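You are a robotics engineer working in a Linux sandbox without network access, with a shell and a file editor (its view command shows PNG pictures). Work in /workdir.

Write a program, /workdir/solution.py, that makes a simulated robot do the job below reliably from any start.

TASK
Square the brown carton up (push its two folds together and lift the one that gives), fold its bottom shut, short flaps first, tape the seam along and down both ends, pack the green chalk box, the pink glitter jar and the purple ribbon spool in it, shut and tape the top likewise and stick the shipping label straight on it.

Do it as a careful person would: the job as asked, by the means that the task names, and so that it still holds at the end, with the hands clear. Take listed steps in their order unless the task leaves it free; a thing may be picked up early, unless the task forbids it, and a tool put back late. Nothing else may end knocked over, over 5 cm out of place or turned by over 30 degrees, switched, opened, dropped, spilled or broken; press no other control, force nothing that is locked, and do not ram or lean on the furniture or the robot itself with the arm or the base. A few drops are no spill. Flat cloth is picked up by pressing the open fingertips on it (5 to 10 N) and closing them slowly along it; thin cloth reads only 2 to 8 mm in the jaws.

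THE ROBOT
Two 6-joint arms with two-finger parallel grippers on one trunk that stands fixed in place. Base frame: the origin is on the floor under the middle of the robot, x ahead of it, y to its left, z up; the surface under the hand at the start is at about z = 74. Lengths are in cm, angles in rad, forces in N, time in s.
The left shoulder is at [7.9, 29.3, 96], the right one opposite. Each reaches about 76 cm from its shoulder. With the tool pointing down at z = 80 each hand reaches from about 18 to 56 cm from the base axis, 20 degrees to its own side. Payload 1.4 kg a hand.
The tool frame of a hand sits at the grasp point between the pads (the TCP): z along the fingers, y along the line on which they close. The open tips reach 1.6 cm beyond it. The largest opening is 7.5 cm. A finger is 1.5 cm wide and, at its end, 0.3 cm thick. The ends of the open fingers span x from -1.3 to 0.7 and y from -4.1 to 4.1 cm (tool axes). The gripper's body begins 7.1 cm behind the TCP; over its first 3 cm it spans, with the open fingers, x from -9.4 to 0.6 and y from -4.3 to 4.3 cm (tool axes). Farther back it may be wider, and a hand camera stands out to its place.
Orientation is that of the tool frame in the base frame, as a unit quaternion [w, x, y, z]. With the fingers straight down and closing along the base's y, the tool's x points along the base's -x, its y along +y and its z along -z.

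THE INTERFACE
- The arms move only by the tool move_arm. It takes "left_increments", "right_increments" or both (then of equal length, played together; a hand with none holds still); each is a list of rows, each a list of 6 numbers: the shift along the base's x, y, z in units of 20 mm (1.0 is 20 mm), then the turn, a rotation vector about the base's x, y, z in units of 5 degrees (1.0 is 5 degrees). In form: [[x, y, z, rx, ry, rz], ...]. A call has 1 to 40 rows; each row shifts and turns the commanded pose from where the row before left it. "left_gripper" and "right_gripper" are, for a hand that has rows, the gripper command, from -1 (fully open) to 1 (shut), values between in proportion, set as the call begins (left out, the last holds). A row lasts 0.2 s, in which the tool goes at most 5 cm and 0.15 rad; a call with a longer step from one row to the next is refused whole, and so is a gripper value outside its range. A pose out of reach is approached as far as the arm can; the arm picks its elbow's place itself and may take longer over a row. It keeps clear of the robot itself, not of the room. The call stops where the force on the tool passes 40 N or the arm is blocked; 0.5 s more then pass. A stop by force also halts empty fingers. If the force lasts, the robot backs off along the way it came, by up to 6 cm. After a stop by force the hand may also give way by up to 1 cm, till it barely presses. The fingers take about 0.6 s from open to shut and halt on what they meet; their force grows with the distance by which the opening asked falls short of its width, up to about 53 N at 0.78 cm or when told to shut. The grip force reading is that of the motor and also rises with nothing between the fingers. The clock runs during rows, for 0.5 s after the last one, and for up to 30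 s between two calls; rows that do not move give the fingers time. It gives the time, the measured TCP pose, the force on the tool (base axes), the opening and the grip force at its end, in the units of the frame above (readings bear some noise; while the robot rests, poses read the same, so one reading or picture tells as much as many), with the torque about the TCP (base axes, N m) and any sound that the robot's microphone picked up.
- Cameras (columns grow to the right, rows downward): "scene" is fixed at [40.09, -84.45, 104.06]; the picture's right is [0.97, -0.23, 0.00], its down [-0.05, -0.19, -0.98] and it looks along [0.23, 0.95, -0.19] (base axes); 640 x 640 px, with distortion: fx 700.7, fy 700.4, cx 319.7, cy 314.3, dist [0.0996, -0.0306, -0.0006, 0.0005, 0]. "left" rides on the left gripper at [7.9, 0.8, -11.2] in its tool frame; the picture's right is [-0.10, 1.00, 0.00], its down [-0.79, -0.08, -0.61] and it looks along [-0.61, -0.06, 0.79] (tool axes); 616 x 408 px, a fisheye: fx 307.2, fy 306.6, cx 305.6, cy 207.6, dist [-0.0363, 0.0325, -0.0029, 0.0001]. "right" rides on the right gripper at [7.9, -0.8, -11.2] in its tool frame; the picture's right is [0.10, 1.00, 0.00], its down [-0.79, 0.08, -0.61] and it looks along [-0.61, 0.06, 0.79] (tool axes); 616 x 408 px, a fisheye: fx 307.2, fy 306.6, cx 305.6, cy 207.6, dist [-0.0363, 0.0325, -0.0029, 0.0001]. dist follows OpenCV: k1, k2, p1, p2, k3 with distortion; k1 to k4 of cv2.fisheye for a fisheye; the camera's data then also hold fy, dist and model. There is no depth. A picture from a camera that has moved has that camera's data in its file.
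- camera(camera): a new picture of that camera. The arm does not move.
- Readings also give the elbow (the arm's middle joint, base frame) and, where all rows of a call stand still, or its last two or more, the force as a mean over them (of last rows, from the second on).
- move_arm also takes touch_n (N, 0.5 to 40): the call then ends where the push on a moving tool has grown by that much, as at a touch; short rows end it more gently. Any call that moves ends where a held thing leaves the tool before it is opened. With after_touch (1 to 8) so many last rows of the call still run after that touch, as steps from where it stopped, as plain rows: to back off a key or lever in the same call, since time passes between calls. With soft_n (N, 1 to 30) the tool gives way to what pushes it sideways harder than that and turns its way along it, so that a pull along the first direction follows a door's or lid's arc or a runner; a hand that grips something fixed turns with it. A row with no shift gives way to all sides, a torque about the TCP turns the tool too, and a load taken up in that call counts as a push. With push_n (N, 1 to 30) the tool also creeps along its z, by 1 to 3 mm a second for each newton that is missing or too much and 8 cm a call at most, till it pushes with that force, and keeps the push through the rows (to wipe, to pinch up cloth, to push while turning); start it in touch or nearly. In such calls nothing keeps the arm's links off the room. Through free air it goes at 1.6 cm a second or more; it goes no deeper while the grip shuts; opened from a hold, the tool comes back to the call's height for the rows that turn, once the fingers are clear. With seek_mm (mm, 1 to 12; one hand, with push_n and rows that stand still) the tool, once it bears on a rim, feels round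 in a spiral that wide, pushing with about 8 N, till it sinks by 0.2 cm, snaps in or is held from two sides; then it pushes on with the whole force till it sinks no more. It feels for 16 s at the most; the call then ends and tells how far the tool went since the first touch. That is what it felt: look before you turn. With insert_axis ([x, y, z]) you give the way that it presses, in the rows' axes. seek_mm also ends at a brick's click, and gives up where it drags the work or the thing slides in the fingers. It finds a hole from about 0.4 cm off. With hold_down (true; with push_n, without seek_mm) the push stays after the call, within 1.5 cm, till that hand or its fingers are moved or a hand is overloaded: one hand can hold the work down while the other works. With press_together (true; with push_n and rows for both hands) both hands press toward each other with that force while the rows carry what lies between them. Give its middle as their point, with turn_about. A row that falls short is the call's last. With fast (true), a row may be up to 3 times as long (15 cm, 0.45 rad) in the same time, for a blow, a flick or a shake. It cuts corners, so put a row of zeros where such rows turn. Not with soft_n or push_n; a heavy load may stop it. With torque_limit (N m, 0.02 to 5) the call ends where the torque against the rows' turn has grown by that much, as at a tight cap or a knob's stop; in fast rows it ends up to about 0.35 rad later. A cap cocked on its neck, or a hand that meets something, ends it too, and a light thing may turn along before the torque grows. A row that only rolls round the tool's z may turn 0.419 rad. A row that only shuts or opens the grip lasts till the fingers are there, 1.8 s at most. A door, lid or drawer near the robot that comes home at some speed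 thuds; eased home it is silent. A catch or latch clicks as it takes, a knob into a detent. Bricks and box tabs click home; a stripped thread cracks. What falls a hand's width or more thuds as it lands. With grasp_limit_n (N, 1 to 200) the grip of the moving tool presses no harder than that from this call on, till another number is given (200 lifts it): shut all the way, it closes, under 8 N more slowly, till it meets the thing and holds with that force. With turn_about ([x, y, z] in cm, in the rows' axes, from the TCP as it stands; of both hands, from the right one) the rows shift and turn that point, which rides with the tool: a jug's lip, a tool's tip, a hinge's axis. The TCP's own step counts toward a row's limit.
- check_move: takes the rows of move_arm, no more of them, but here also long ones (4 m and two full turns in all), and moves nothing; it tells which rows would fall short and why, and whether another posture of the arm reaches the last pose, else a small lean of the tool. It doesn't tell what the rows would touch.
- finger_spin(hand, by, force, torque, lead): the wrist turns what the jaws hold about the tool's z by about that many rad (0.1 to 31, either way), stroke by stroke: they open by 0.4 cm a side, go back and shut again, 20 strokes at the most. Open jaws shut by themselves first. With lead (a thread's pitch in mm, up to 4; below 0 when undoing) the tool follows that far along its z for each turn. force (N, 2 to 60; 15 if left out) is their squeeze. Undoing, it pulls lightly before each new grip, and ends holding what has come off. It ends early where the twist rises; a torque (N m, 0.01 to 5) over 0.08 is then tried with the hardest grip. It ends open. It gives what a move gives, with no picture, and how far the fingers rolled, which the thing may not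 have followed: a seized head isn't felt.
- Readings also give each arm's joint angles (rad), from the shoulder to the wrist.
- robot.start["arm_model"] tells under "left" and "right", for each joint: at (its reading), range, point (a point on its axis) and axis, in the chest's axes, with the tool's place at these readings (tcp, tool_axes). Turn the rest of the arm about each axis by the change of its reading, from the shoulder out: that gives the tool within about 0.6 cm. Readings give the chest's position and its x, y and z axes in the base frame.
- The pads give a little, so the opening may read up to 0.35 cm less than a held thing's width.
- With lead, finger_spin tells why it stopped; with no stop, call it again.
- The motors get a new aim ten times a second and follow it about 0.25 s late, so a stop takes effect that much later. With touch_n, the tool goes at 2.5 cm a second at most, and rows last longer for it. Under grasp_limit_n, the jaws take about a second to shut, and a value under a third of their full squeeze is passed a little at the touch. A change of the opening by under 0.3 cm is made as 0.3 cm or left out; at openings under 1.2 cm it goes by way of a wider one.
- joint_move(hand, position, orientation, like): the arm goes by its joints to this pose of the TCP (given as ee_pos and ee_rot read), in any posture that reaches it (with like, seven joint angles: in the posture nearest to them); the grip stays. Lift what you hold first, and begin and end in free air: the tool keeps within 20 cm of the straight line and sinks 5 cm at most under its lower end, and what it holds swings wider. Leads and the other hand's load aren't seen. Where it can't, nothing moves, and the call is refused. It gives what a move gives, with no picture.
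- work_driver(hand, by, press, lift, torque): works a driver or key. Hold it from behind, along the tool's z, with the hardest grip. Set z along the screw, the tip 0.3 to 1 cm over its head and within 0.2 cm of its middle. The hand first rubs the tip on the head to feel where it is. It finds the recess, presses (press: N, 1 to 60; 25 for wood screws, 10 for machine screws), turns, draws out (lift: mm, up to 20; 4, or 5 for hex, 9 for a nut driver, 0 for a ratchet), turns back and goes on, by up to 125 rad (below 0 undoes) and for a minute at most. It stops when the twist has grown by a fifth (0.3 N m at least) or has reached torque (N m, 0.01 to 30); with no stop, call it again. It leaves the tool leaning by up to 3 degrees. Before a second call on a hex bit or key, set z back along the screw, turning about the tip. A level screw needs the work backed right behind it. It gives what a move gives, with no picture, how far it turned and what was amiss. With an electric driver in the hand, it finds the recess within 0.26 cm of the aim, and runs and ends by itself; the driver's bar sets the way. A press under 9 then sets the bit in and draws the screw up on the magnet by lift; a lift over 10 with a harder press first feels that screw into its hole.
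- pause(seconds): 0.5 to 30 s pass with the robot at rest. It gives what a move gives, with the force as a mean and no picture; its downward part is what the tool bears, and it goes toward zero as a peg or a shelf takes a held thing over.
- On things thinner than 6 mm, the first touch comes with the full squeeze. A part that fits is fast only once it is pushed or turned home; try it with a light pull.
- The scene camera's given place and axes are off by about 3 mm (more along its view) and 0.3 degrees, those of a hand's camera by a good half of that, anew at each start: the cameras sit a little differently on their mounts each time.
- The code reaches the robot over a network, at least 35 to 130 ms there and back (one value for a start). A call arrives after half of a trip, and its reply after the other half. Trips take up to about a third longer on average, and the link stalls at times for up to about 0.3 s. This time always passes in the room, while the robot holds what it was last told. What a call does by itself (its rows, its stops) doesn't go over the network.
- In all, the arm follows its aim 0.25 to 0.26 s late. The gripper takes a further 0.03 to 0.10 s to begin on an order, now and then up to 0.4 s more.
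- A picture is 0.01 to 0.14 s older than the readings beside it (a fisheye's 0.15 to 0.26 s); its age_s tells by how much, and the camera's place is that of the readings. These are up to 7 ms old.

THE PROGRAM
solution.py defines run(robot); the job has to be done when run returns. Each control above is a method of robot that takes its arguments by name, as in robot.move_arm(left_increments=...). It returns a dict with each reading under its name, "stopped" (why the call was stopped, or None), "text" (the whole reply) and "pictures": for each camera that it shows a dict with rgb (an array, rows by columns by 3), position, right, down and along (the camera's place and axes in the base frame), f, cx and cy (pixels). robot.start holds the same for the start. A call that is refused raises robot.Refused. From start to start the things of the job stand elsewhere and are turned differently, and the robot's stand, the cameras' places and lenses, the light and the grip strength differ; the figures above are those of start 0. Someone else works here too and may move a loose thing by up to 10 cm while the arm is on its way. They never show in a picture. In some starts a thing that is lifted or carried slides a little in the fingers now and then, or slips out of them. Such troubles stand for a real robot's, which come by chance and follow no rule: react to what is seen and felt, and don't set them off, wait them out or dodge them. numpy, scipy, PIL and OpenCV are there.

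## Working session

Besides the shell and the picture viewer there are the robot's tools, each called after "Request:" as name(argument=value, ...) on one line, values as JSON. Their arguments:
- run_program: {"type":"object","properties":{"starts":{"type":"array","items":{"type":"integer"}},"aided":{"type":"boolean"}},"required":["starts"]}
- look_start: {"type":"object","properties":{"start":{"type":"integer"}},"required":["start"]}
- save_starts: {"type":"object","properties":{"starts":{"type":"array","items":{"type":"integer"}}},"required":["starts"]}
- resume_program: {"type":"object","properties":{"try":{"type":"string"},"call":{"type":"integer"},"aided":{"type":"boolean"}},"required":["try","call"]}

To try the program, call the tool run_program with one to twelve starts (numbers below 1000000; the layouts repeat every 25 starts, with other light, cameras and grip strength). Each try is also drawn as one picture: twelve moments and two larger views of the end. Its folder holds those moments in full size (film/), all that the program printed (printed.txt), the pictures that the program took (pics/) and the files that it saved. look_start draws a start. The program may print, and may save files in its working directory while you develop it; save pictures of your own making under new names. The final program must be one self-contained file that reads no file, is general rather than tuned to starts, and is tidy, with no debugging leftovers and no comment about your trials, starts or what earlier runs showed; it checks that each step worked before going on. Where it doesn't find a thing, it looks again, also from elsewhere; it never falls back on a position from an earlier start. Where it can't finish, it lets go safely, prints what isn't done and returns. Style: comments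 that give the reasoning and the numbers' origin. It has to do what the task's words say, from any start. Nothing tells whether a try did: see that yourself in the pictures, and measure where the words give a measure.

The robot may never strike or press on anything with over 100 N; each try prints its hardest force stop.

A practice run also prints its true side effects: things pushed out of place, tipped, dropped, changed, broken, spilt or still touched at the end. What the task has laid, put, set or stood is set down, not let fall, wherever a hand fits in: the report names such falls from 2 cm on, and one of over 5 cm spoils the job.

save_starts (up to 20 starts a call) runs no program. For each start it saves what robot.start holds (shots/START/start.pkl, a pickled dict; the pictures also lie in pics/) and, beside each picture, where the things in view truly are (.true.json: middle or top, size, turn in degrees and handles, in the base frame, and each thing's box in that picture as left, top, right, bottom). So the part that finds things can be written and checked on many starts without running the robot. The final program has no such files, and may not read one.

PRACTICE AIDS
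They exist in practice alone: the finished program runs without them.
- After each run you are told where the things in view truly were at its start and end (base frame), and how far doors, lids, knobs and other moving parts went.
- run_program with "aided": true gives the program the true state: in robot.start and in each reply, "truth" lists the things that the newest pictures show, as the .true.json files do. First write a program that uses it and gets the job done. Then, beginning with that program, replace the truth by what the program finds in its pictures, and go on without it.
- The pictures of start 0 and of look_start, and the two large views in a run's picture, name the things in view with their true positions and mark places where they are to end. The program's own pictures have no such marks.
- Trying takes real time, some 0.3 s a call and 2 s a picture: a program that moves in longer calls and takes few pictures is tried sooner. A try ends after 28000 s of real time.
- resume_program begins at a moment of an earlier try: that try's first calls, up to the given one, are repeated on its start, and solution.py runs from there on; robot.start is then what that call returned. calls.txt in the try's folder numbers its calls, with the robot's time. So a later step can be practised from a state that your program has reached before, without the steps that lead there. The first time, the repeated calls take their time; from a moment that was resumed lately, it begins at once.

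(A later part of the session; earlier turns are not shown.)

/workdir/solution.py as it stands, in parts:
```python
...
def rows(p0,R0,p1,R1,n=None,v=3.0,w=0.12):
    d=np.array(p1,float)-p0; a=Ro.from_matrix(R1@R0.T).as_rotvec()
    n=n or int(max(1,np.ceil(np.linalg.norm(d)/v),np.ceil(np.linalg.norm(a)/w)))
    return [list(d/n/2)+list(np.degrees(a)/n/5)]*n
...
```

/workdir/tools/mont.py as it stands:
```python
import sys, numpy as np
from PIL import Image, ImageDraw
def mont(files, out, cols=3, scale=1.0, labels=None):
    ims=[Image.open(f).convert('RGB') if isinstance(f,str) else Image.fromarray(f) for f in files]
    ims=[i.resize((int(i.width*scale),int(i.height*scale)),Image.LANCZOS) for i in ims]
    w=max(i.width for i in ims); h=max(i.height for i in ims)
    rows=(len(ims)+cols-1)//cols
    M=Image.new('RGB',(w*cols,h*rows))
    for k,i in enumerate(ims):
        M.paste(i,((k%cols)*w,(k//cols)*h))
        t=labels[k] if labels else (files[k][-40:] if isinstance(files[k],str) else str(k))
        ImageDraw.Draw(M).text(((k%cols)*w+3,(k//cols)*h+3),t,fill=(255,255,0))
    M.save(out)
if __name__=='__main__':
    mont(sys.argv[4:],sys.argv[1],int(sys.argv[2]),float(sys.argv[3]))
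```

View /workdir/view/a.png

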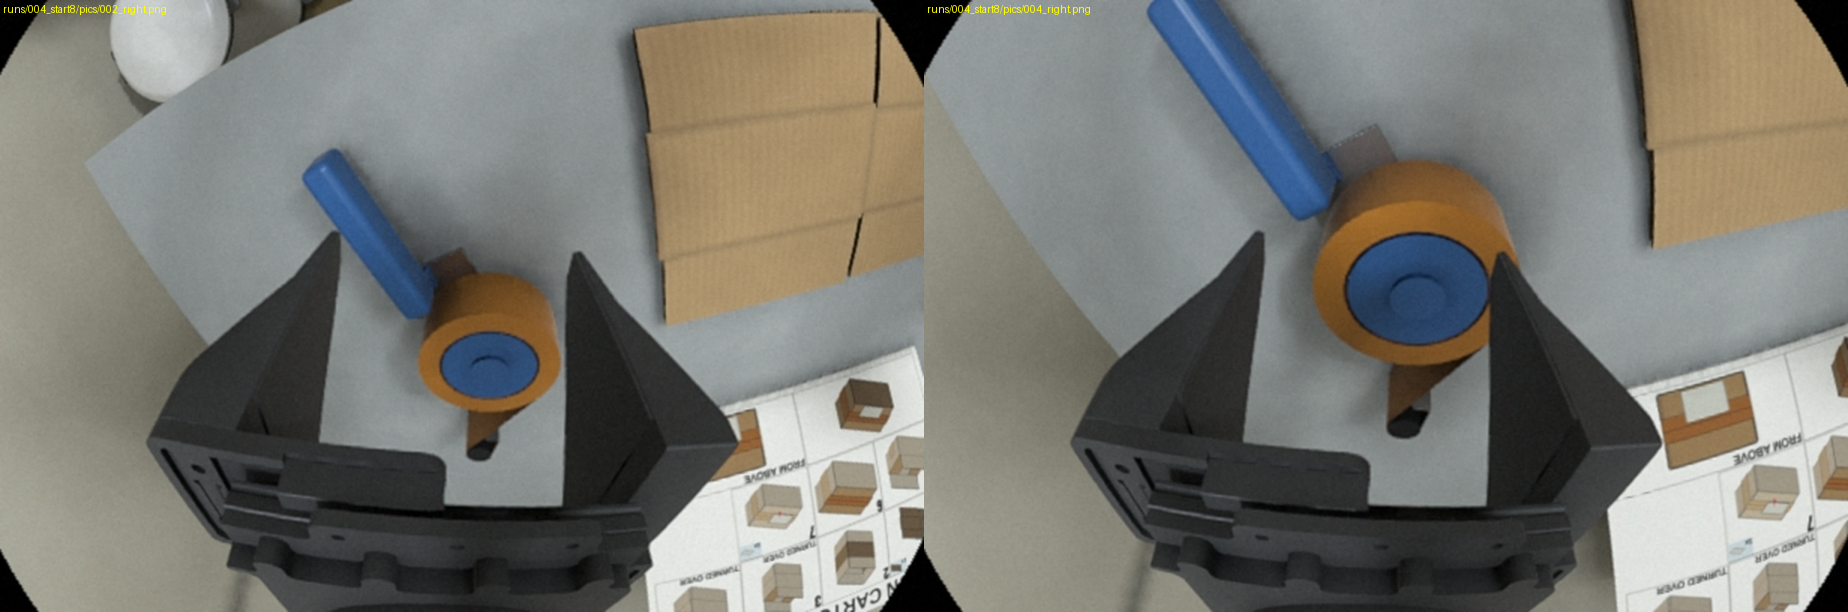

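View /workdir/runs/004_start8/film.png

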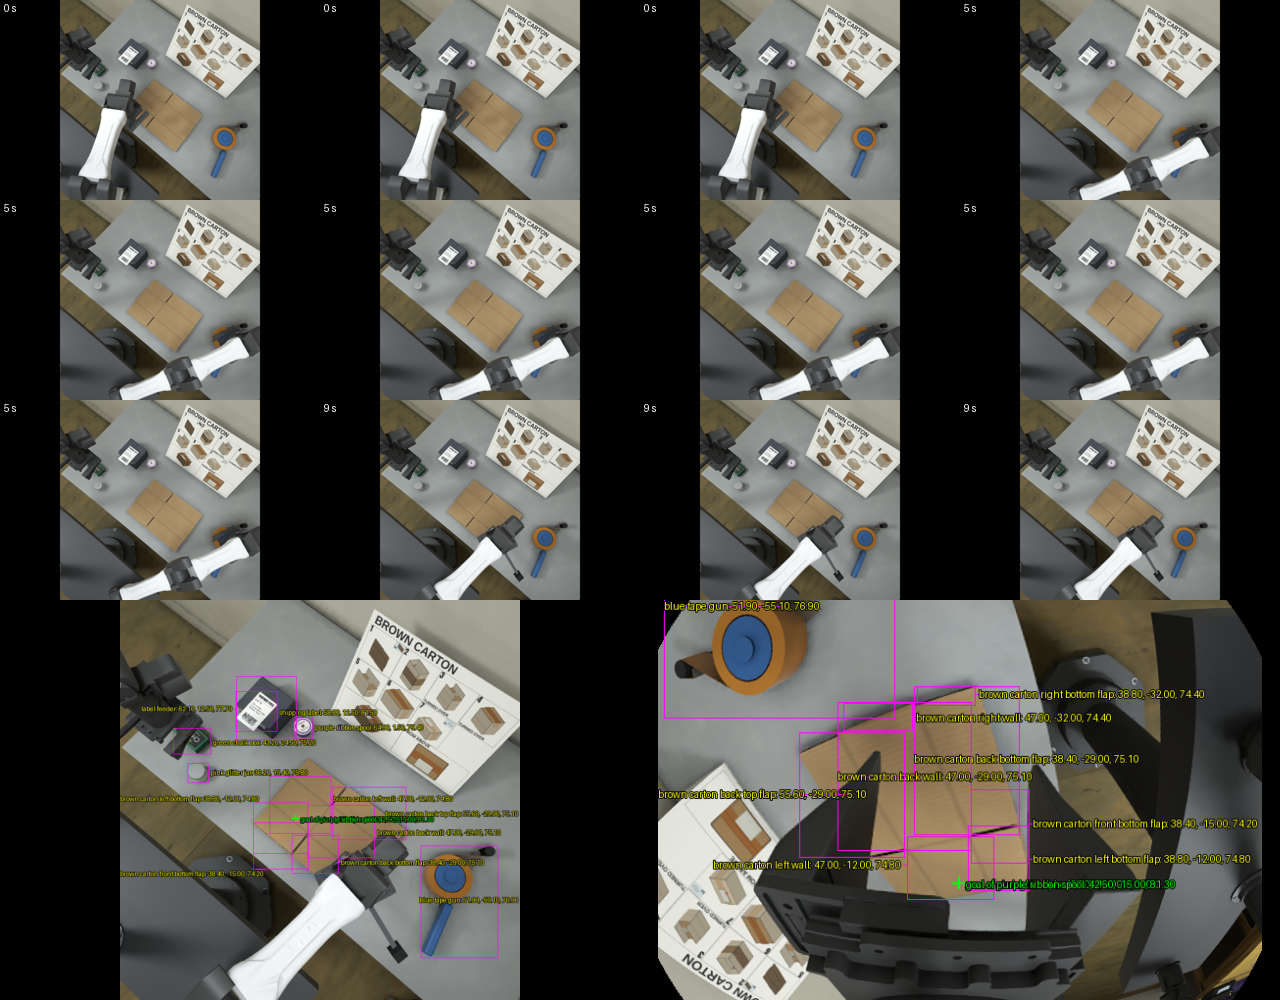

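```bash
cd /workdir; cat runs/004_start8/calls.txt; cat runs/004_start8/printed.txt; cat runs/004_start8/pics/007_right.json; python3 tools/mont.py view/a.png 2 1.0 runs/004_start8/pics/00[79]_right.png
```

```text
1 3.2 s move_arm
2 3.2 s camera
3 4.6 s move_arm
4 4.7 s camera
5 5.4 s move_arm
6 5.5 s camera
7 8.9 s move_arm
8 8.9 s camera
[38.2, -49.78, 92.23] [0.006, 0.173, 0.985, -0.003]
1.5612714290618896
[47.52, -52.09, 85.8] [-0.005, 0.174, 0.985, 0.002]
2.5143516063690186
[47.27, -51.93, 84.65] [-0.018, 0.175, 0.984, 0.006]
3.4022765159606934
[36.2, -39.08, 94.77] [0.002, -0.569, 0.823, -0.001]
5.141648530960083
dict_keys(['stopped', 'text', 'taken', 'pictures']) taken
Traceback (most recent call last):
  File "solution.py", line 24, in run
    print([t for t in c.get('truth') if 'gun' in t['name']])
                      ~~~~~^^^^^^^^^
TypeError: 'NoneType' object is not iterable
{"position": [39.96, -50.17, 96.24], "right": [0.2509, 0.968, 0.0086], "down": [0.7848, -0.2085, 0.5836], "along": [0.5668, -0.1396, -0.812], "f": 307.2, "cx": 305.6, "cy": 207.6, "fy": 306.6, "dist": [-0.0363, 0.0325, -0.0029, 0.0001], "model": "fisheye", "age_s": 0.199}
```

```bash
cd /workdir; cat > lib0.py <<'E'
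import numpy as np, cv2, time, pickle, sys
from scipy.spatial.transform import Rotation as Ro
np.set_printoptions(precision=2, suppress=True, linewidth=200)
A=lambda *a: np.array(a,float)
def quat2R(q): return Ro.from_quat([q[1],q[2],q[3],q[0]]).as_matrix()
def rv(v): return Ro.from_rotvec(v).as_matrix()
def logR(R): return Ro.from_matrix(R).as_rotvec()
def Rz(d): return rv([0,0,np.radians(d)])
def Ry(d): return rv([0,np.radians(d),0])
def Rx(d): return rv([np.radians(d),0,0])
def unit(v): v=np.asarray(v,float); return v/np.linalg.norm(v)
DOWN=np.diag([-1.,1.,-1.])
def frame(z,x=None,y=None):
    z=unit(z)
    if x is not None:
        x=np.asarray(x,float); x=unit(x-z*(x@z)); y=np.cross(z,x)
    else:
        y=np.asarray(y,float); y=unit(y-z*(y@z)); x=np.cross(y,z)
    return np.column_stack([x,y,z])
def pose(r,s): return np.array(r[s+'_ee_pos'],float), quat2R(r[s+'_ee_rot'])
SG={'left':1,'right':-1}
LO=A(-2.583,-1.536,0.035,-1.536,0.035,-2.059); HI=A(3.019,2.059,3.054,1.536,3.107,2.059)
R0=np.array([[0,0,1.],[0,1,0],[-1,0,0]])
LF=np.hypot(24.5,6); DF=np.arctan2(6,24.5)
def ik(s,p,R):
    """joint angles and least margin (rad) to the limits; negative if out of reach"""
    g=SG[s]; W=np.asarray(p,float)-16.63*R[:,2]-4.4*R[:,0]
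    dx,dy=W[0]-6,W[1]-30*g; a=np.arctan2(dy,dx)
    c,sn=np.cos(a),np.sin(a)
    M=np.array([[c,sn,0],[-sn,c,0],[0,0,1]])@R@R0.T
    be=np.arcsin(np.clip(M[1,0],-1,1)); ph=np.arctan2(-M[2,0],M[0,0]); ga=np.arctan2(-M[1,2],M[1,1])
    if ph<-np.pi/2: ph+=2*np.pi
    r=np.hypot(dx,dy)-2-7.4*np.cos(ph); h=W[2]-96+7.4*np.sin(ph); d=np.hypot(r,h)
    ce=(d*d-26.4**2-LF**2)/(2*26.4*LF); e=np.arccos(np.clip(ce,-1,1))
    q2=np.arctan2(r,h)-np.arctan2(LF*np.sin(e),26.4+LF*np.cos(e)); q3=e+DF
    q=A(-g*a,q2,q3,ph+np.pi/2-q2-q3,np.pi/2+g*be,-g*ga)
    return q,min((q-LO).min(),(HI-q).min(),(26.4+LF-d)/10)
def fk(s,q,links=False):
    g=SG[s]; a=-g*q[0]; Ra=rv([0,0,a]); o=A(6,30*g,96)
    S=A(2,0,0); E=S+26.4*A(np.sin(q[1]),0,np.cos(q[1])); t=q[1]+q[2]-DF
    J=E+LF*A(np.sin(t),0,np.cos(t)); ph=q[1]+q[2]+q[3]-np.pi/2
    W=J+7.4*A(np.cos(ph),0,-np.sin(ph))
    R=Ra@rv([0,ph,0])@rv([0,0,g*(q[4]-np.pi/2)])@rv([-g*q[5],0,0])@R0
    W=o+Ra@W; p=W+16.63*R[:,2]+4.4*R[:,0]
    return (p,R,[o+Ra@S,o+Ra@E,o+Ra@J,W]) if links else (p,R)
def jq(r,s): return np.delete(np.array(r[s+'_joint angles']),2)

class Bot:
    def __init__(b,robot,cmd=None):
        b.robot=robot; b.r=robot.start
        if 'clock' not in b.r: b.r=robot.pause(seconds=0.5)
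        b.cmd={s:pose(b.r,s) for s in SG}; b.quiet=False
        if cmd: b.cmd.update(cmd)
    def pose(b,s): return pose(b.r,s)
    def play(b,paths,grips={},tag='',**kw):
        """paths: side -> list of (p,R), one a row"""
        n=max(len(v) for v in paths.values())
        for i0 in range(0,n,40):
            args=dict(kw); i1=min(n,i0+40)
            for s,P in paths.items():
                P=list(P)+[P[-1]]*(n-len(P)); rows=[]; p0,Q=b.cmd[s]; worst=(9,None)
                for p,R in P[i0:i1]:
                    rows.append([float(x) for x in np.r_[(np.asarray(p)-p0)/2,np.degrees(logR(R@Q.T))/5]]); p0,Q=np.array(p,float),R
                    q,m=ik(s,p,R)
                    if m<worst[0]: worst=(m,q)
                if worst[0]<0.02: print('   !! margin',s,round(worst[0],2),worst[1])
                args[s+'_increments']=rows; b.cmd[s]=(p0,Q)
                if grips.get(s) is not None: args[s+'_gripper']=float(grips[s])
            b.r=r=b.robot.move_arm(**args)
            if r['stopped']:
                print('   stopped:',r['stopped'])
                for s in paths: b.cmd[s]=pose(r,s)
                break
        if not b.quiet:
            for s in paths:
                p,R=pose(r,s)
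                print(f"{r['clock']:.0f} {tag} {s[0]} p",p,'err',p-b.cmd[s][0],np.degrees(logR(R@b.cmd[s][1].T)).round(1),'F',r[s+'_wrist_force'],'gap',r[s+'_finger_gap'],r[s+'_grasp_force'],r.get('sound',''))
        return r
    def line(b,s,p,R=None,v=2.5,w=0.1,n=None,start=None):
        p0,Q=start or b.cmd[s]; p=p0 if p is None else np.asarray(p,float); R=Q if R is None else R
        a=logR(R@Q.T); n=n or int(max(1,np.ceil(np.linalg.norm(p-p0)/v),np.ceil(np.linalg.norm(a)/w)))
        return [(p0+(p-p0)*k/n,rv(a*k/n)@Q) for k in range(1,n+1)]
    def jline(b,s,p,R,v=3.0,w=0.12,start=None):
        q0,_=ik(s,*(start or b.cmd[s])); q1,m=ik(s,p,R)
        if m<0: print('   !! unreachable',s,p,q1)
        P=[fk(s,q0+(q1-q0)*k/20) for k in range(21)]
        n=max(max(np.linalg.norm(P[k+1][0]-P[k][0])/v,np.linalg.norm(logR(P[k+1][1]@P[k][1].T))/w) for k in range(20))*20
        n=max(1,int(np.ceil(n)))
        return [fk(s,q0+(q1-q0)*k/n) for k in range(1,n+1)]
    def go(b,s,p,R=None,g=None,v=2.5,w=0.1,tag='',**kw): return b.play({s:b.line(s,p,R,v,w)},{s:g},tag,**kw)
    def jgo(b,s,p,R,g=None,tag='',**kw): return b.play({s:b.jline(s,p,R)},{s:g},tag,**kw)
    def by(b,s,d,**kw): return b.go(s,b.cmd[s][0]+np.asarray(d,float),**kw)
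    def grip(b,s,g,n=2,tag='grip',**kw): return b.play({s:[b.cmd[s]]*n},{s:g},tag,**kw)
    def cam(b,c):
        r=b.robot.camera(camera=c); b.truth={t['name'].replace('brown carton ',''):t for t in r.get('truth') or []}
        return r['pictures'][c]
    def angles(b,c='scene'):
        b.cam(c); t=b.truth.get('brown carton')
        print('   ',{k.replace(' flap','').replace('bottom','B').replace('top','T'):v['now'] for k,v in b.truth.items() if 'now' in v}, t and (t['centre'],t['yaw'],t['tilt']))
def gap2g(w): return 1-2*w/7.5
E
cat > exp.py <<'E'
def run(robot):
    b=Bot(robot)
    for s in SG: print(ik(s,*b.pose(s)),jq(b.r,s))
    for yaw,g in [(0,-1),(-90,-1),(-90,1),(60,1)]:
        R=Rz(yaw)@DOWN
        b.jgo('right',A(45,-45,113)+16.63*R[:,2]+4.4*R[:,0],R,g=g)
        b.cam('scene')
E
cat lib0.py exp.py > solution.py
```

```text
(no output)
```

Request:
run_program(starts=[0], aided=true)

```text
start 0: the program ran to its end; ended at 13 s after 8 calls; force stops 0; side effects: none; picture: runs/005_start0/film.png
truly, at the start (base frame, cm): brown carton middle [55.9, -9.8, 74.2], turned -179.0 degrees; green chalk box middle [38.4, 12.1, 75.2], turned -21.0 degrees; brown carton inside top [55.8, -5.4, 81.3], turned -179.0 degrees; pink glitter jar middle [42.3, 25.2, 75.8], turned -174.0 degrees; purple ribbon spool middle [49.7, 12.1, 75.4], turned 71.0 degrees; shipping label middle [58.8, 17.5, 81.5], turned -90.0 degrees; brown carton right wall middle [38.9, -10.3, 74.4], turned to 2.0 degrees (shut 90.0, open 0.0); brown carton back wall middle [41.9, -10.2, 75.1], turned to 178.0 degrees (shut 90.0, open 0.0); brown carton right top flap middle [39.1, -18.5, 74.4], turned to -0.0 degrees (shut 90.0, open 0.0); brown carton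 right bottom flap middle [38.7, -2.0, 74.4], turned to -0.0 degrees (shut 90.0, open 0.0); brown carton back top flap middle [42.1, -18.8, 75.1], turned to 0.0 degrees (shut 90.0, open 0.0); brown carton back bottom flap middle [41.7, -1.6, 75.1], turned to 0.0 degrees (shut 90.0, open 0.0); label feeder middle [62.1, 17.5, 77.7], turned -90.0 degrees; brown carton front top flap middle [56.1, -18.5, 74.2], turned to 0.0 degrees (shut 90.0, open 0.0); brown carton front bottom flap middle [55.7, -1.2, 74.2], turned to 0.0 degrees (shut 90.0, open 0.0); brown carton left wall middle [58.9, -9.8, 74.8], turned to 2.0 degrees (shut 90.0, open 0.0)
truly, at the end (base frame, cm): brown carton middle [55.9, -9.8, 74.2], turned -179.0 degrees; green chalk box middle [38.4, 12.1, 75.2], turned -21.0 degrees; brown carton inside top [55.8, -5.4, 81.3], turned -179.0 degrees; pink glitter jar middle [42.3, 25.2, 75.8], turned -174.0 degrees; purple ribbon spool middle [49.7, 12.1, 75.4], turned 71.0 degrees; shipping label middle [58.8, 17.5, 81.5], turned -90.0 degrees; blue tape gun middle [51.9, -50.1, 76.9], turned 10.0 degrees; brown carton back bottom flap middle [41.7, -1.6, 75.1], turned to 0.0 degrees (shut 90.0, open 0.0); label feeder middle [62.1, 17.5, 77.7], turned -90.0 degrees; brown carton front bottom flap middle [55.7, -1.2, 74.2], turned to 0.0 degrees (shut 90.0, open 0.0); brown carton back wall middle [41.9, -10.2, 75.1], turned to 178.0 degrees (shut 90.0, open 0.0); brown carton left bottom flap middle [58.7, -1.5, 74.8], turned to 0.0 degrees (shut 90.0, open 0.0); brown carton back top flap middle [42.1, -18.8, 75.1], turned to 0.0 degrees (shut 90.0, open 0.0); brown carton right top flap middle [39.1, -18.5, 74.4], turned to -0.0 degrees (shut 90.0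, open 0.0); brown carton front top flap middle [56.1, -18.5, 74.2], turned to 0.0 degrees (shut 90.0, open 0.0); brown carton left wall middle [58.9, -9.8, 74.8], turned to 2.0 degrees (shut 90.0, open 0.0)
truly, parts that move: brown carton right wall turns from 90 (shut) to 0 (open) degrees: 2 at the start, 2 to 2 on the way, 2 at the end; brown carton back wall turns from 90 (shut) to 0 (open) degrees: 178 at the start, 178 to 178 on the way, 178 at the end; brown carton right top flap turns from 90 (shut) to 0 (open) degrees: -0 at the start, -0 to -0 on the way, -0 at the end; brown carton right bottom flap turns from 90 (shut) to 0 (open) degrees: -0 at the start, -0 to -0 on the way, -0 at the end; brown carton back top flap turns from 90 (shut) to 0 (open) degrees: 0 at the start, 0 to 0 on the way, 0 at the end; brown carton back bottom flap turns from 90 (shut) to 0 (open) degrees: 0 at the start, 0 to 0 on the way, 0 at the end; brown carton front top flap turns from 90 (shut) to 0 (open) degrees: 0 at the start, 0 to 0 on the way, 0 at the end; brown carton front bottom flap turns from 90 (shut) to 0 (open) degrees: 0 at the start, 0 to 0 on the way, 0 at the end
(array([0.36, 0.34, 1.51, 1.27, 1.58, 0.36]), np.float64(0.2636032914089186)) [0.36 0.35 1.51 1.27 1.58 0.36]
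(array([0.56, 0.3 , 1.57, 1.29, 1.58, 0.55]), np.float64(0.250449661594639)) [0.56 0.3  1.57 1.28 1.58 0.56]
3  r p [ 40.78 -45.01  96.45] err [ 0.18 -0.01  0.08] [-0.7 -0.5 -0.5] F [-6.1, 3.5, -2.5] gap 7.5 0.1 
7  r p [ 45.11 -40.61  96.43] err [ 0.11 -0.01  0.06] [-0.6 -0.4  0.6] F [-4.0, 1.3, -0.8] gap 7.5 0.1 
8  r p [ 45.13 -40.63  96.43] err [ 0.13 -0.03  0.06] [-0.6 -0.4  0.3] F [1.7, -0.4, 0.0] gap 0.0 35.9 
13  r p [ 42.89 -48.9   96.51] err [ 0.09 -0.09  0.14] [-0.6 -0.3 -0.5] F [0.6, 0.6, 0.3] gap 0.0 35.8
```

```bash
cd /workdir; cat > tools/camlib.py <<'E'
import json, numpy as np, cv2
from PIL import Image
def load(f):
    f=f.replace('.png','').replace('.json','')
    c=json.load(open(f+'.json')); c={k:(np.array(v,float) if isinstance(v,list) else v) for k,v in c.items()}
    c['rgb']=np.array(Image.open(f+'.png').convert('RGB')); return c
def project(c,P):
    P=np.atleast_2d(np.asarray(P,float)); X=(P-c['position'])@np.column_stack([c['right'],c['down'],c['along']]); k=c['dist']
    if c['model']=='fisheye':
        r=np.hypot(X[:,0],X[:,1])+1e-9; t=np.arctan2(r,X[:,2]); t2=t*t
        s=t*(1+t2*(k[0]+t2*(k[1]+t2*(k[2]+t2*k[3]))))/r; x,y=X[:,0]*s,X[:,1]*s
    else:
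        a,b=X[:,0]/X[:,2],X[:,1]/X[:,2]; r2=a*a+b*b; s=1+r2*(k[0]+r2*(k[1]+r2*k[4]))
        x=a*s+2*k[2]*a*b+k[3]*(r2+2*a*a); y=b*s+k[2]*(r2+2*b*b)+2*k[3]*a*b
    return np.column_stack([c['f']*x+c['cx'],c['fy']*y+c['cy']])
def rays(c,uv):
    uv=np.atleast_2d(np.asarray(uv,float)); K=np.array([[c['f'],0,c['cx']],[0,c['fy'],c['cy']],[0,0,1]])
    if c['model']=='fisheye':
        x=(uv[:,0]-c['cx'])/c['f']; y=(uv[:,1]-c['cy'])/c['fy']; r=np.hypot(x,y)+1e-9; t=r.copy(); k=c['dist']
        for _ in range(8): t2=t*t; t=r/(1+t2*(k[0]+t2*(k[1]+t2*(k[2]+t2*k[3]))))
        d=np.column_stack([x/r*np.sin(t),y/r*np.sin(t),np.cos(t)])
    else:
        n=cv2.undistortPoints(uv[:,None],K,c['dist'])[:,0]; d=np.column_stack([n,np.ones(len(n))]); d/=np.linalg.norm(d,axis=1)[:,None]
    return d@np.array([c['right'],c['down'],c['along']])
def onz(c,uv,z):
    d=rays(c,uv); return c['position']+d*((z-c['position'][2])/d[:,2])[:,None]
def plane_view(c,o,ex,ey,w,h,s=10):
    """picture of the plane through o; columns along ex, rows along ey; w,h cm; s px/cm; o is the centre"""
    u,v=np.meshgrid((np.arange(int(w*s))+.5)/s-w/2,(np.arange(int(h*s))+.5)/s-h/2)
    P=np.asarray(o,float)+u.reshape(-1,1)*np.asarray(ex,float)+v.reshape(-1,1)*np.asarray(ey,float)
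    m=project(c,P).astype(np.float32).reshape(u.shape+(2,))
    return cv2.remap(c['rgb'],m[...,0],m[...,1],cv2.INTER_CUBIC)
def grid(im,w,h,s,step=2):
    im=im.copy()
    for k in np.arange(-40,41,step):
        x=int((k+w/2)*s); y=int((k+h/2)*s); o=im.copy()
        cv2.line(o,(x,0),(x,im.shape[0]),(255,255,0),1); cv2.line(o,(0,y),(im.shape[1],y),(255,255,0),1)
        im=cv2.addWeighted(o,0.6 if k==0 else 0.22,im,0.4 if k==0 else 0.78,0)
        cv2.putText(im,str(k),(x+1,im.shape[0]-3),0,0.35,(0,255,255)); cv2.putText(im,str(k),(1,y-1),0,0.35,(0,255,255))
    return im
E
python3 - <<'E'
import sys; sys.path.insert(0,'tools')
from camlib import *; from mont import mont; import glob
fs=sorted(glob.glob('runs/005_start0/pics/*scene.png'))[1:]
L=[]
for f,p in zip(fs,[[40.78,-45.01,96.45],[45.11,-40.61,96.43],[45.13,-40.63,96.43]]):
    c=load(f); c['rgb']=(255*(c['rgb']/255.)**0.5).astype(np.uint8)
    L.append(grid(plane_view(c,np.array(p)+[0,0,6],[1,0,0],[0,0,-1],24,20,26),24,20,26))
mont(L,'view/a.png',3,1)
E
```

```text
(no output)
```

View /workdir/view/a.png

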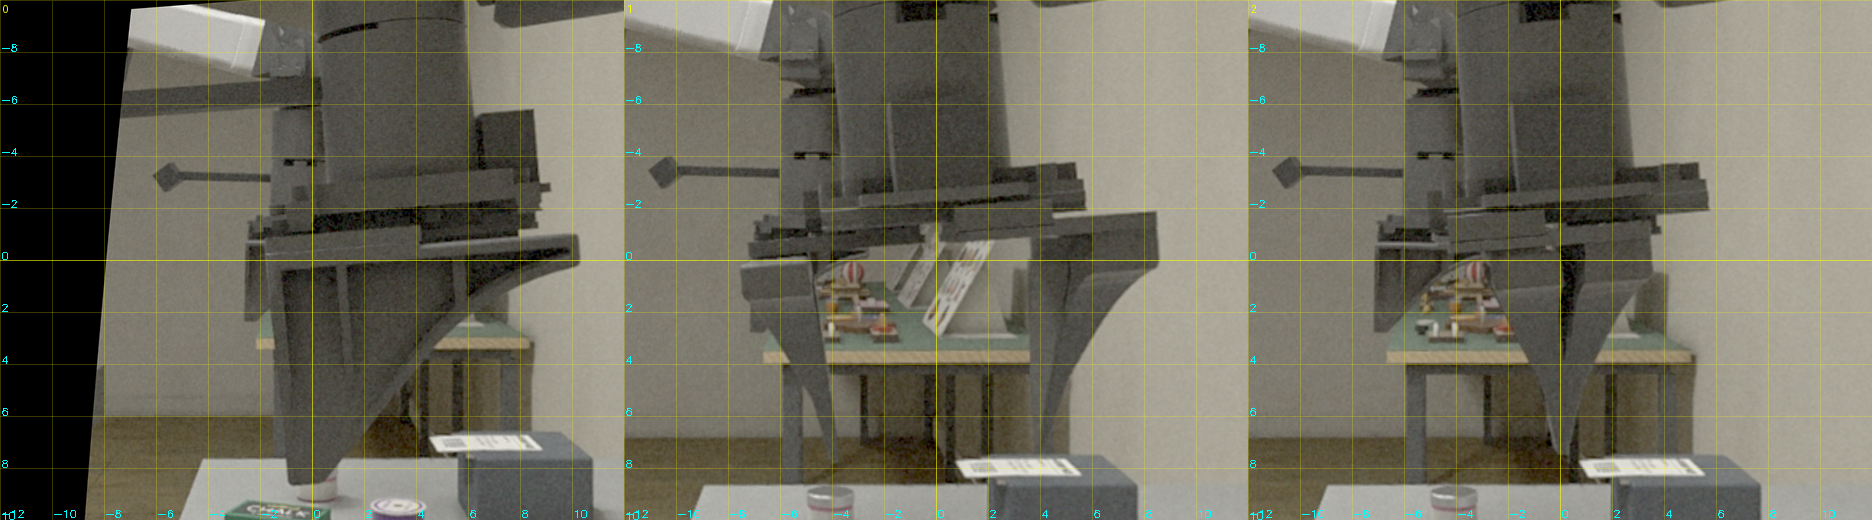

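```bash
cd /workdir
cat > exp.py <<'E'
def run(robot):
    b=Bot(robot)
    # tip = TCP+1.6z
    def T(tip,R): return np.asarray(tip,float)-1.6*R[:,2]
    RL=Rx(-30)@DOWN; RR=Rx(30)@DOWN
    print(RL[:,2],RR[:,2])
    b.play({'left':b.jline('left',T([47,-3,77],RL),RL),'right':b.jline('right',T([47,-41,77],RR),RR)},{'left':1,'right':1})
    for s in SG:
        b.by(s,[0,0,-4],v=0.3,touch_n=4,tag='touch')
        p,R=b.pose(s); b.cmd[s]=(p,b.cmd[s][1])
        b.by(s,[0,0,0.15])
    b.by('left',[0,-1.8,0],v=0.4)
    b.by('right',[0,3.5,0],v=0.3,touch_n=6)
    b.angles()
    p0,R=b.cmd['right']; tip0=p0+1.6*R[:,2]; pl,Rl=b.cmd['left']; tipl=pl+1.6*Rl[:,2]
    def arc(a0,a1,n):
        P=[];L=[]
        for a in np.linspace(a0,a1,n+1)[1:]:
            r=14-min(1.5,a/20)
            Rr=Rx(30+min(a,90)/6)@DOWN; Rl=Rx(-30-min(a,90)/6)@DOWN
            P.append((T(tip0+A(0,14-r*np.cos(np.radians(a))-0*1,r*np.sin(np.radians(a))),Rr),Rr)); L.append((T(tipl,Rl),Rl))
        return {'right':P,'left':L}
    for a0,a1 in [(0,10),(10,30),(30,60),(60,90)]:
        b.play(arc(a0,a1,8)); b.angles()
    b.by('right',[0,-6,0]); b.angles()
    b.r=robot.pause(seconds=3); b.angles()
E
cat lib0.py exp.py > solution.py
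```

```text
(no output)
```

Request:
run_program(starts=[8], aided=true)

```text
start 8: the program ran to its end; ended at 24 s after 20 calls; force stops 0; side effects: none; picture: runs/006_start8/film.png
truly, at the start (base frame, cm): brown carton middle [47.0, -15.0, 74.2], turned -90.0 degrees; green chalk box middle [43.2, 24.5, 75.2], turned 86.0 degrees; brown carton inside top [42.5, -15.0, 81.3], turned -90.0 degrees; pink glitter jar middle [36.2, 15.4, 75.8], turned -156.0 degrees; purple ribbon spool middle [64.9, 1.5, 75.4], turned -24.0 degrees; shipping label middle [58.8, 12.5, 81.5], turned -90.0 degrees; brown carton left bottom flap middle [38.8, -12.0, 74.8], turned to 0.0 degrees (shut 90.0, open 0.0); brown carton front bottom flap middle [38.4, -15.0, 74.2], turned to 0.0 degrees (shut 90.0, open 0.0); brown carton left wall middle [47.0, -12.0, 74.8], turned to 2.0 degrees (shut 90.0, open 0.0); brown carton back bottom flap middle [38.4, -29.0, 75.1], turned to 0.0 degrees (shut 90.0, open 0.0); brown carton back wall middle [47.0, -29.0, 75.1], turned to 178.0 degrees (shut 90.0, open 0.0); brown carton left top flap middle [55.2, -12.0, 74.8], turned to 0.0 degrees (shut 90.0, open 0.0); label feeder middle [62.1, 12.5, 77.7], turned -90.0 degrees; brown carton front top flap middle [55.6, -15.0, 74.2], turned to 0.0 degrees (shut 90.0, open 0.0); brown carton back top flap middle [55.6, -29.0, 75.1], turned to 0.0 degrees (shut 90.0, open 0.0)
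truly, at the end (base frame, cm): brown carton middle [47.0, -15.0, 74.2], turned -90.0 degrees; green chalk box middle [43.2, 24.5, 75.2], turned 86.0 degrees; brown carton inside top [42.5, -15.0, 81.3], turned -90.0 degrees; pink glitter jar middle [36.2, 15.4, 75.8], turned -156.0 degrees; purple ribbon spool middle [64.9, 1.5, 75.4], turned -24.0 degrees; shipping label middle [58.8, 12.5, 81.5], turned -90.0 degrees; brown carton left wall middle [47.0, -12.0, 74.8], turned to 2.0 degrees (shut 90.0, open 0.0); brown carton left bottom flap middle [38.8, -12.0, 74.8], turned to 0.0 degrees (shut 90.0, open 0.0); brown carton left top flap middle [55.2, -12.0, 74.8], turned to 0.0 degrees (shut 90.0, open 0.0); brown carton front bottom flap middle [38.4, -15.0, 74.2], turned to 0.0 degrees (shut 90.0, open 0.0); brown carton back wall middle [47.0, -29.0, 75.1], turned to 178.0 degrees (shut 90.0, open 0.0); brown carton front top flap middle [55.6, -15.0, 74.2], turned to 0.0 degrees (shut 90.0, open 0.0); brown carton right wall middle [47.0, -32.0, 74.4], turned to 2.0 degrees (shut 90.0, open 0.0); brown carton right bottom flap middle [38.8, -32.0, 74.4], turned to -0.0 degrees (shut 90.0, open 0.0); brown carton back bottom flap middle [38.4, -29.0, 75.1], turned to 0.0 degrees (shut 90.0, open 0.0); brown carton back top flap middle [55.6, -29.0, 75.1], turned to 0.0 degrees (shut 90.0, open 0.0)
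truly, parts that move: brown carton left bottom flap turns from 90 (shut) to 0 (open) degrees: 0 at the start, 0 to 0 on the way, 0 at the end; brown carton front bottom flap turns from 90 (shut) to 0 (open) degrees: 0 at the start, 0 to 0 on the way, 0 at the end; brown carton left wall turns from 90 (shut) to 0 (open) degrees: 2 at the start, 2 to 2 on the way, 2 at the end; brown carton back bottom flap turns from 90 (shut) to 0 (open) degrees: 0 at the start, 0 to 0 on the way, 0 at the end; brown carton back wall turns from 90 (shut) to 0 (open) degrees: 178 at the start, 178 to 178 on the way, 178 at the end; brown carton left top flap turns from 90 (shut) to 0 (open) degrees: 0 at the start, 0 to 0 on the way, 0 at the end; brown carton front top flap turns from 90 (shut) to 0 (open) degrees: 0 at the start, 0 to 0 on the way, 0 at the end; brown carton back top flap turns from 90 (shut) to 0 (open) degrees: 0 at the start, 0 to 0 on the way, 0 at the end
l changed by as much as was asked; the commanded pose now lies on the row's line, as far along as the tool got
10  r p [ 47.11 -41.72  78.85] err [0. 0. 0.] [0. 0. 0.] F [1.8, -0.6, -0.6] gap 0.0 33.4 
    {'left wall': 2.0, 'left B': 0.0, 'left T': 0.0, 'back wall': 178.0, 'front B': 0.0, 'front T': 0.0, 'back B': 0.0, 'back T': 0.0} ([47.0, -15.0, 74.2], -90.0, 0)
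13  r p [ 46.93 -41.05  80.48] err [-0.18  0.02 -0.68] [-0.1  0.9 -0.1] F [-1.7, 0.8, -1.2] gap 0.0 32.8 
13  l p [47.47 -3.57 78.9 ] err [ 0.25 -0.    0.61] [-0.  -0.8 -0.1] F [2.6, -1.6, 0.4] gap 0.0 38.6 
    {'left wall': 2.0, 'left B': 0.0, 'left T': 0.0, 'back wall': 178.0, 'front B': 0.0, 'front T': 0.0, 'back B': 0.0, 'back T': 0.0} ([47.0, -15.0, 74.2], -90.0, 0)
15  r p [ 47.11 -38.97  84.1 ] err [-0.   -0.29 -0.91] [-0.6  0.1  0.1] F [6.3, -3.2, -1.4] gap 0.0 33.4 
15  l p [47.1  -3.48 78.1 ] err [-0.12  0.01 -0.14] [ 0.3 -0.1 -0.3] F [-2.2, 0.6, 0.3] gap 0.0 38.9 
    {'left wall': 2.0, 'left B': 0.0, 'left T': 0.0, 'back wall': 178.0, 'front B': 0.0, 'front T': 0.0, 'back B': 0.0, 'back T': 0.0} ([47.0, -15.0, 74.2], -90.0, 0)
   !! margin right -0.04 [-0.33  1.04  0.79  1.58  0.93 -0.41]
17  r p [ 46.92 -36.22  87.2 ] err [-0.19 -2.   -2.3 ] [-2.4  0.   0. ] F [5.7, -2.5, -0.4] gap 0.0 33.3 
17  l p [47.13 -3.4  77.87] err [-0.09 -0.02 -0.28] [ 1.5  0.1 -0.4] F [8.7, -3.3, -2.3] gap 0.0 38.5 
    {'left wall': 2.0, 'left B': 0.0, 'left T': 0.0, 'back wall': 178.0, 'front B': 0.0, 'front T': 0.0, 'back B': 0.0, 'back T': 0.0} ([47.0, -15.0, 74.2], -90.0, 0)
   !! margin right -0.03 [-0.31  1.01  0.82  1.57  0.9  -0.39]
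19  r p [ 46.76 -30.07  88.95] err [-0.35 -2.   -2.13] [-2.1  0.8 -0.2] F [6.6, -3.1, -0.1] gap 0.0 33.2 
19  l p [47.02 -3.29 77.69] err [-0.2  -0.02 -0.37] [ 1.5 -0.  -0.4] F [4.2, -1.8, -1.6] gap 0.0 38.9 
    {'left wall': 2.0, 'left B': 0.0, 'left T': 0.0, 'back wall': 178.0, 'front B': 0.0, 'front T': 0.0, 'back B': 0.0, 'back T': 0.0} ([47.0, -15.0, 74.2], -90.0, 0)
   !! margin right -0.17 [-0.33  1.08  0.67  1.71  0.84 -0.46]
20  r p [ 47.08 -32.88  90.08] err [-0.03  1.19 -1.  ] [-1.9 -1.1 -0.6] F [-7.5, 3.1, -0.4] gap 0.0 33.3 
    {'left wall': 2.0, 'left B': 0.0, 'left T': 0.0, 'front B': 0.0, 'back wall': 178.0, 'front T': 0.0, 'back B': 0.0, 'back T': 0.0} ([47.0, -15.0, 74.2], -90.0, 0)
    {'left wall': 2.0, 'left B': 0.0, 'left T': 0.0, 'front B': 0.0, 'back wall': 178.0, 'front T': 0.0, 'back B': 0.0, 'back T': 0.0} ([47.0, -15.0, 74.2], -90.0, 0)
```

```bash
cd /workdir; head -14 runs/006_start8/printed.txt | cut -c1-330
```

```text
[ 0.   -0.5  -0.87] [ 0.    0.5  -0.87]
4  l p [46.97 -1.76 78.68] err [-0.03  0.44  0.29] [0.8 0.  0.1] F [-5.3, 3.1, 0.0] gap 0.0 39.0 
4  r p [ 47.09 -41.85  78.83] err [ 0.09 -0.05  0.44] [-0.8 -0.1 -0.1] F [-10.4, 5.8, 1.5] gap 0.0 33.2 
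   stopped: stopped in row 4 (left hand): the force on the tool changed by as much as was asked; the commanded pose now lies on the row's line, as far along as the tool got
5 touch l p [47.2  -1.82 78.17] err [0. 0. 0.] [0. 0. 0.] F [-0.1, -0.1, -0.7] gap 0.0 38.8 
6  l p [47.19 -1.82 78.18] err [-0.01  0.   -0.14] [0. 0. 0.] F [1.4, -1.0, -0.7] gap 0.0 38.9 
   stopped: stopped in row 3 (right hand): the force on the tool changed by as much as was asked; the commanded pose now lies on the row's line, as far along as the tool got
7 touch r p [ 47.13 -41.78  78.87] err [0. 0. 0.] [0. 0. 0.] F [-2.8, 2.1, 0.3] gap 0.0 33.3 
8  r p [ 47.16 -41.8   78.91] err [ 0.03 -0.02 -0.11] [-0.1 -0.  -0. ] F [-4.3, 2.6, 0.6] gap 0.0 33.3 
10  l p [47.4  -3.56 78.76] err [0.2  0.06 0.44] [-0.7 -0.5 -0.2] F [-11.2, 5.2, 0.4] gap 0.0 38.3 
   stopped: stopped in row 2 (right hand): the force on the tool changed by as much as was asked; the commanded pose now lies on the row's line, as far along as the tool got
10  r p [ 47.11 -41.72  78.85] err [0. 0. 0.] [0. 0. 0.] F [1.8, -0.6, -0.6] gap 0.0 33.4 
    {'left wall': 2.0, 'left B': 0.0, 'left T': 0.0, 'back wall': 178.0, 'front B': 0.0, 'front T': 0.0, 'back B': 0.0, 'back T': 0.0} ([47.0, -15.0, 74.2], -90.0, 0)
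13  r p [ 46.93 -41.05  80.48] err [-0.18  0.02 -0.68] [-0.1  0.9 -0.1] F [-1.7, 0.8, -1.2] gap 0.0 32.8 
```

```bash
cd /workdir
python3 - <<'E'
s=open('/workdir/lib0.py').read()
s=s.replace("""                print('   stopped:',r['stopped'])""","""                print('   stopped:',r['stopped'][:110])""")
s=s.replace("""def gap2g""","""    def settle(b,s,p,n=2,tol=0.15):
        for _ in range(n):
            e=np.asarray(p)-b.pose(s)[0]
            if np.linalg.norm(e)<tol: break
            b.by(s,e*0.9,tag='settle')
def T(tip,R): return np.asarray(tip,float)-1.6*R[:,2]
def gap2g""")
open('/workdir/lib0.py','w').write(s)
E
cat > exp.py <<'E'
def run(robot):
    b=Bot(robot)
    def RL(t): return Ry(-20)@Rx(-t)@DOWN
    def RR(t): return Ry(-25)@Rx(t)@DOWN
    b.play({'left':b.jline('left',T([47,-3,77],RL(30)),RL(30)),'right':b.jline('right',T([47,-41,77],RR(30)),RR(30))},{'left':1,'right':1})
    b.play({'left':b.line('left',T([47,-3.5,74],RL(30)),v=.5),'right':b.line('right',T([47,-40.5,74],RR(30)),v=.5)})
    b.play({'left':b.line('left',T([47,-5,74],RL(30)),v=.5),'right':b.line('right',T([47,-39,74],RR(30)),v=.5)})
    b.angles()
    b.play({'left':b.line('left',T([47,-5.5,74],RL(30)),v=.5),'right':b.line('right',T([47,-38,74],RR(30)),v=.5)})
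    b.angles(); b.cam('left'); b.cam('right')
    def arc(a0,a1,n):
        P=[];L=[]
        for a in np.linspace(a0,a1,n+1)[1:]:
            r=13-min(1.,a/20)
            Rr=RR(30+min(a,90)/6); Rl=RL(30+min(a,90)/6)
            P.append((T(A(47,-25-r*np.cos(np.radians(a)),74+r*np.sin(np.radians(a))),Rr),Rr)); L.append((T([47,-5.5,74],Rl),Rl))
        return {'right':P,'left':L}
    for a0,a1 in [(0,10),(10,30),(30,60),(60,90)]:
        b.play(arc(a0,a1,8)); b.angles()
    b.by('right',[0,-6,0]); b.angles()
    b.r=robot.pause(seconds=3); b.angles()
E
cat lib0.py exp.py > solution.py
```

```text
(no output)
```

Request:
run_program(starts=[8], aided=true)

```text
start 8: the program ran to its end; ended at 22 s after 20 calls; force stops 0; side effects: none; picture: runs/007_start8/film.png
truly, at the start (base frame, cm): brown carton middle [47.0, -15.0, 74.2], turned -90.0 degrees; green chalk box middle [43.2, 24.5, 75.2], turned 86.0 degrees; brown carton inside top [42.5, -15.0, 81.3], turned -90.0 degrees; pink glitter jar middle [36.2, 15.4, 75.8], turned -156.0 degrees; purple ribbon spool middle [64.9, 1.5, 75.4], turned -24.0 degrees; shipping label middle [58.8, 12.5, 81.5], turned -90.0 degrees; brown carton left bottom flap middle [38.8, -12.0, 74.8], turned to 0.0 degrees (shut 90.0, open 0.0); brown carton front bottom flap middle [38.4, -15.0, 74.2], turned to 0.0 degrees (shut 90.0, open 0.0); brown carton left wall middle [47.0, -12.0, 74.8], turned to 2.0 degrees (shut 90.0, open 0.0); brown carton back bottom flap middle [38.4, -29.0, 75.1], turned to 0.0 degrees (shut 90.0, open 0.0); brown carton back wall middle [47.0, -29.0, 75.1], turned to 178.0 degrees (shut 90.0, open 0.0); brown carton left top flap middle [55.2, -12.0, 74.8],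 turned to 0.0 degrees (shut 90.0, open 0.0); label feeder middle [62.1, 12.5, 77.7], turned -90.0 degrees; brown carton front top flap middle [55.6, -15.0, 74.2], turned to 0.0 degrees (shut 90.0, open 0.0); brown carton back top flap middle [55.6, -29.0, 75.1], turned to 0.0 degrees (shut 90.0, open 0.0)
truly, at the end (base frame, cm): brown carton middle [47.2, -13.7, 74.2], turned -92.0 degrees; green chalk box middle [43.2, 24.5, 75.2], turned 86.0 degrees; brown carton inside top [42.7, -13.6, 81.3], turned -92.0 degrees; pink glitter jar middle [36.2, 15.4, 75.8], turned -156.0 degrees; purple ribbon spool middle [64.9, 1.5, 75.4], turned -24.0 degrees; shipping label middle [58.8, 12.5, 81.5], turned -90.0 degrees; brown carton left wall middle [47.3, -10.7, 74.8], turned to 2.0 degrees (shut 90.0, open 0.0); brown carton left bottom flap middle [39.0, -10.5, 74.8], turned to 0.0 degrees (shut 90.0, open 0.0); brown carton front bottom flap middle [38.5, -13.5, 74.2], turned to 0.0 degrees (shut 90.0, open 0.0); brown carton left top flap middle [55.5, -11.0, 74.8], turned to 0.0 degrees (shut 90.0, open 0.0); brown carton right wall middle [46.7, -30.8, 74.4], turned to 2.0 degrees (shut 90.0, open 0.0); brown carton back wall middle [46.8, -27.7, 75.1], turned to 178.0 degrees (shut 90.0, open 0.0); brown carton front top flap middle [55.8, -14.0, 74.2], turned to 0.0 degrees (shut 90.0, open 0.0); brown carton right bottom flap middle [38.4, -30.5, 74.4], turned to -0.0 degrees (shut 90.0, open 0.0); brown carton back bottom flap middle [38.1, -27.5, 75.1], turned to 0.0 degrees (shut 90.0, open 0.0); brown carton right top flap middle [54.9, -31.0, 74.4], turned to -0.0 degrees (shut 90.0, open 0.0)
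truly, parts that move: brown carton left bottom flap turns from 90 (shut) to 0 (open) degrees: 0 at the start, 0 to 0 on the way, 0 at the end; brown carton front bottom flap turns from 90 (shut) to 0 (open) degrees: 0 at the start, 0 to 0 on the way, 0 at the end; brown carton left wall turns from 90 (shut) to 0 (open) degrees: 2 at the start, 2 to 2 on the way, 2 at the end; brown carton back bottom flap turns from 90 (shut) to 0 (open) degrees: 0 at the start, 0 to 0 on the way, 0 at the end; brown carton back wall turns from 90 (shut) to 0 (open) degrees: 178 at the start, 178 to 178 on the way, 178 at the end; brown carton left top flap turns from 90 (shut) to 0 (open) degrees: 0 at the start, 0 to 0 on the way, 0 at the end; brown carton front top flap turns from 90 (shut) to 0 (open) degrees: 0 at the start, 0 to 0 on the way, 0 at the end; brown carton back top flap turns from 90 (shut) to 0 (open) degrees: 0 at the start, 0 to 0 on the way, 0 at the end
r [ 0.14 -0.03  0.57] [-0.6 -0.6 -0.4] F [-3.4, 2.9, 2.2] gap 0.0 38.5 
8  r p [ 46.78 -40.68  75.77] err [ 0.37 -1.88  0.51] [-2.2 -0.7 -1.3] F [1.0, -5.6, 4.1] gap 0.0 33.4 
    {'left wall': 2.0, 'left B': 0.0, 'left T': 0.0, 'back wall': 178.0, 'front B': 0.0, 'front T': 0.0, 'back B': 0.0, 'back T': 0.0} ([47.0, -15.0, 74.2], -90.0, 0)
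10  r p [ 46.29 -38.6   76.55] err [-0.13 -0.45 -0.85] [-0.7  0.4 -0.3] F [2.2, -2.2, -1.8] gap 0.0 33.1 
10  l p [46.83 -4.81 76.01] err [ 0.3  -0.15  0.73] [ 0.  -0.7  0.1] F [0.5, -0.2, 1.8] gap 0.0 38.2 
    {'left wall': 2.0, 'right wall': 2.0, 'left B': 0.0, 'back wall': 178.0, 'left T': 0.0, 'right B': -0.0, 'front B': 0.0, 'front T': 0.0, 'back B': 0.0, 'back T': 0.0} ([47.2, -13.9, 74.2], -91.0, 0)
12  r p [ 46.07 -36.51  80.14] err [-0.38 -0.2  -1.05] [-0.2  0.9 -0. ] F [1.1, -0.8, -2.2] gap 0.0 33.5 
12  l p [46.72 -4.8  75.91] err [ 0.17 -0.22  0.68] [ 0.1 -0.4  0.3] F [0.1, -0.5, 1.4] gap 0.0 38.7 
    {'left wall': 2.0, 'right wall': 2.0, 'left B': 0.0, 'back wall': 178.0, 'right B': -0.0, 'left T': 0.0, 'front B': 0.0, 'back B': 0.0, 'front T': 0.0, 'back T': 0.0} ([47.2, -13.7, 74.2], -92.0, 0)
15  r p [ 46.37 -32.4   84.78] err [-0.11 -0.37 -0.72] [-0.4  0.6 -0.1] F [7.4, -3.5, -2.5] gap 0.0 33.5 
15  l p [46.74 -4.8  75.82] err [ 0.16 -0.33  0.67] [ 0.  -0.3  0.4] F [-1.2, -0.6, 3.2] gap 0.0 38.3 
    {'left wall': 2.0, 'left B': 0.0, 'right wall': 2.0, 'back wall': 178.0, 'front B': 0.0, 'left T': 0.0, 'right B': -0.0, 'back B': 0.0, 'front T': 0.0, 'back T': 0.0} ([47.2, -13.7, 74.2], -92.0, 0)
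17  r p [ 46.37 -26.47  86.5 ] err [-0.15 -0.34 -0.53] [-0.4  0.8  0. ] F [4.7, -2.4, -0.8] gap 0.0 33.5 
17  l p [46.73 -4.75 75.83] err [ 0.12 -0.38  0.77] [ 0.3 -0.5  0.3] F [0.7, -0.5, 2.3] gap 0.0 39.1 
    {'left wall': 2.0, 'left B': 0.0, 'back wall': 178.0, 'front B': 0.0, 'left T': 0.0, 'right wall': 2.0, 'front T': 0.0, 'back B': 0.0, 'right B': -0.0, 'back T': 0.0} ([47.2, -13.7, 74.2], -92.0, 0)
18  r p [ 46.38 -32.11  87.13] err [-0.14  0.02  0.1 ] [-0.5 -0.1  0.1] F [-6.4, 4.7, -0.1] gap 0.0 33.4 
    {'left wall': 2.0, 'left B': 0.0, 'front B': 0.0, 'left T': 0.0, 'right wall': 2.0, 'back wall': 178.0, 'front T': 0.0, 'right B': -0.0, 'back B': 0.0, 'back T': 0.0} ([47.2, -13.7, 74.2], -92.0, 0)
    {'left wall': 2.0, 'left B': 0.0, 'front B': 0.0, 'left T': 0.0, 'right wall': 2.0, 'back wall': 178.0, 'front T': 0.0, 'right B': -0.0, 'back B': 0.0, 'back T': 0.0} ([47.2, -13.7, 74.2], -92.0, 0)
```

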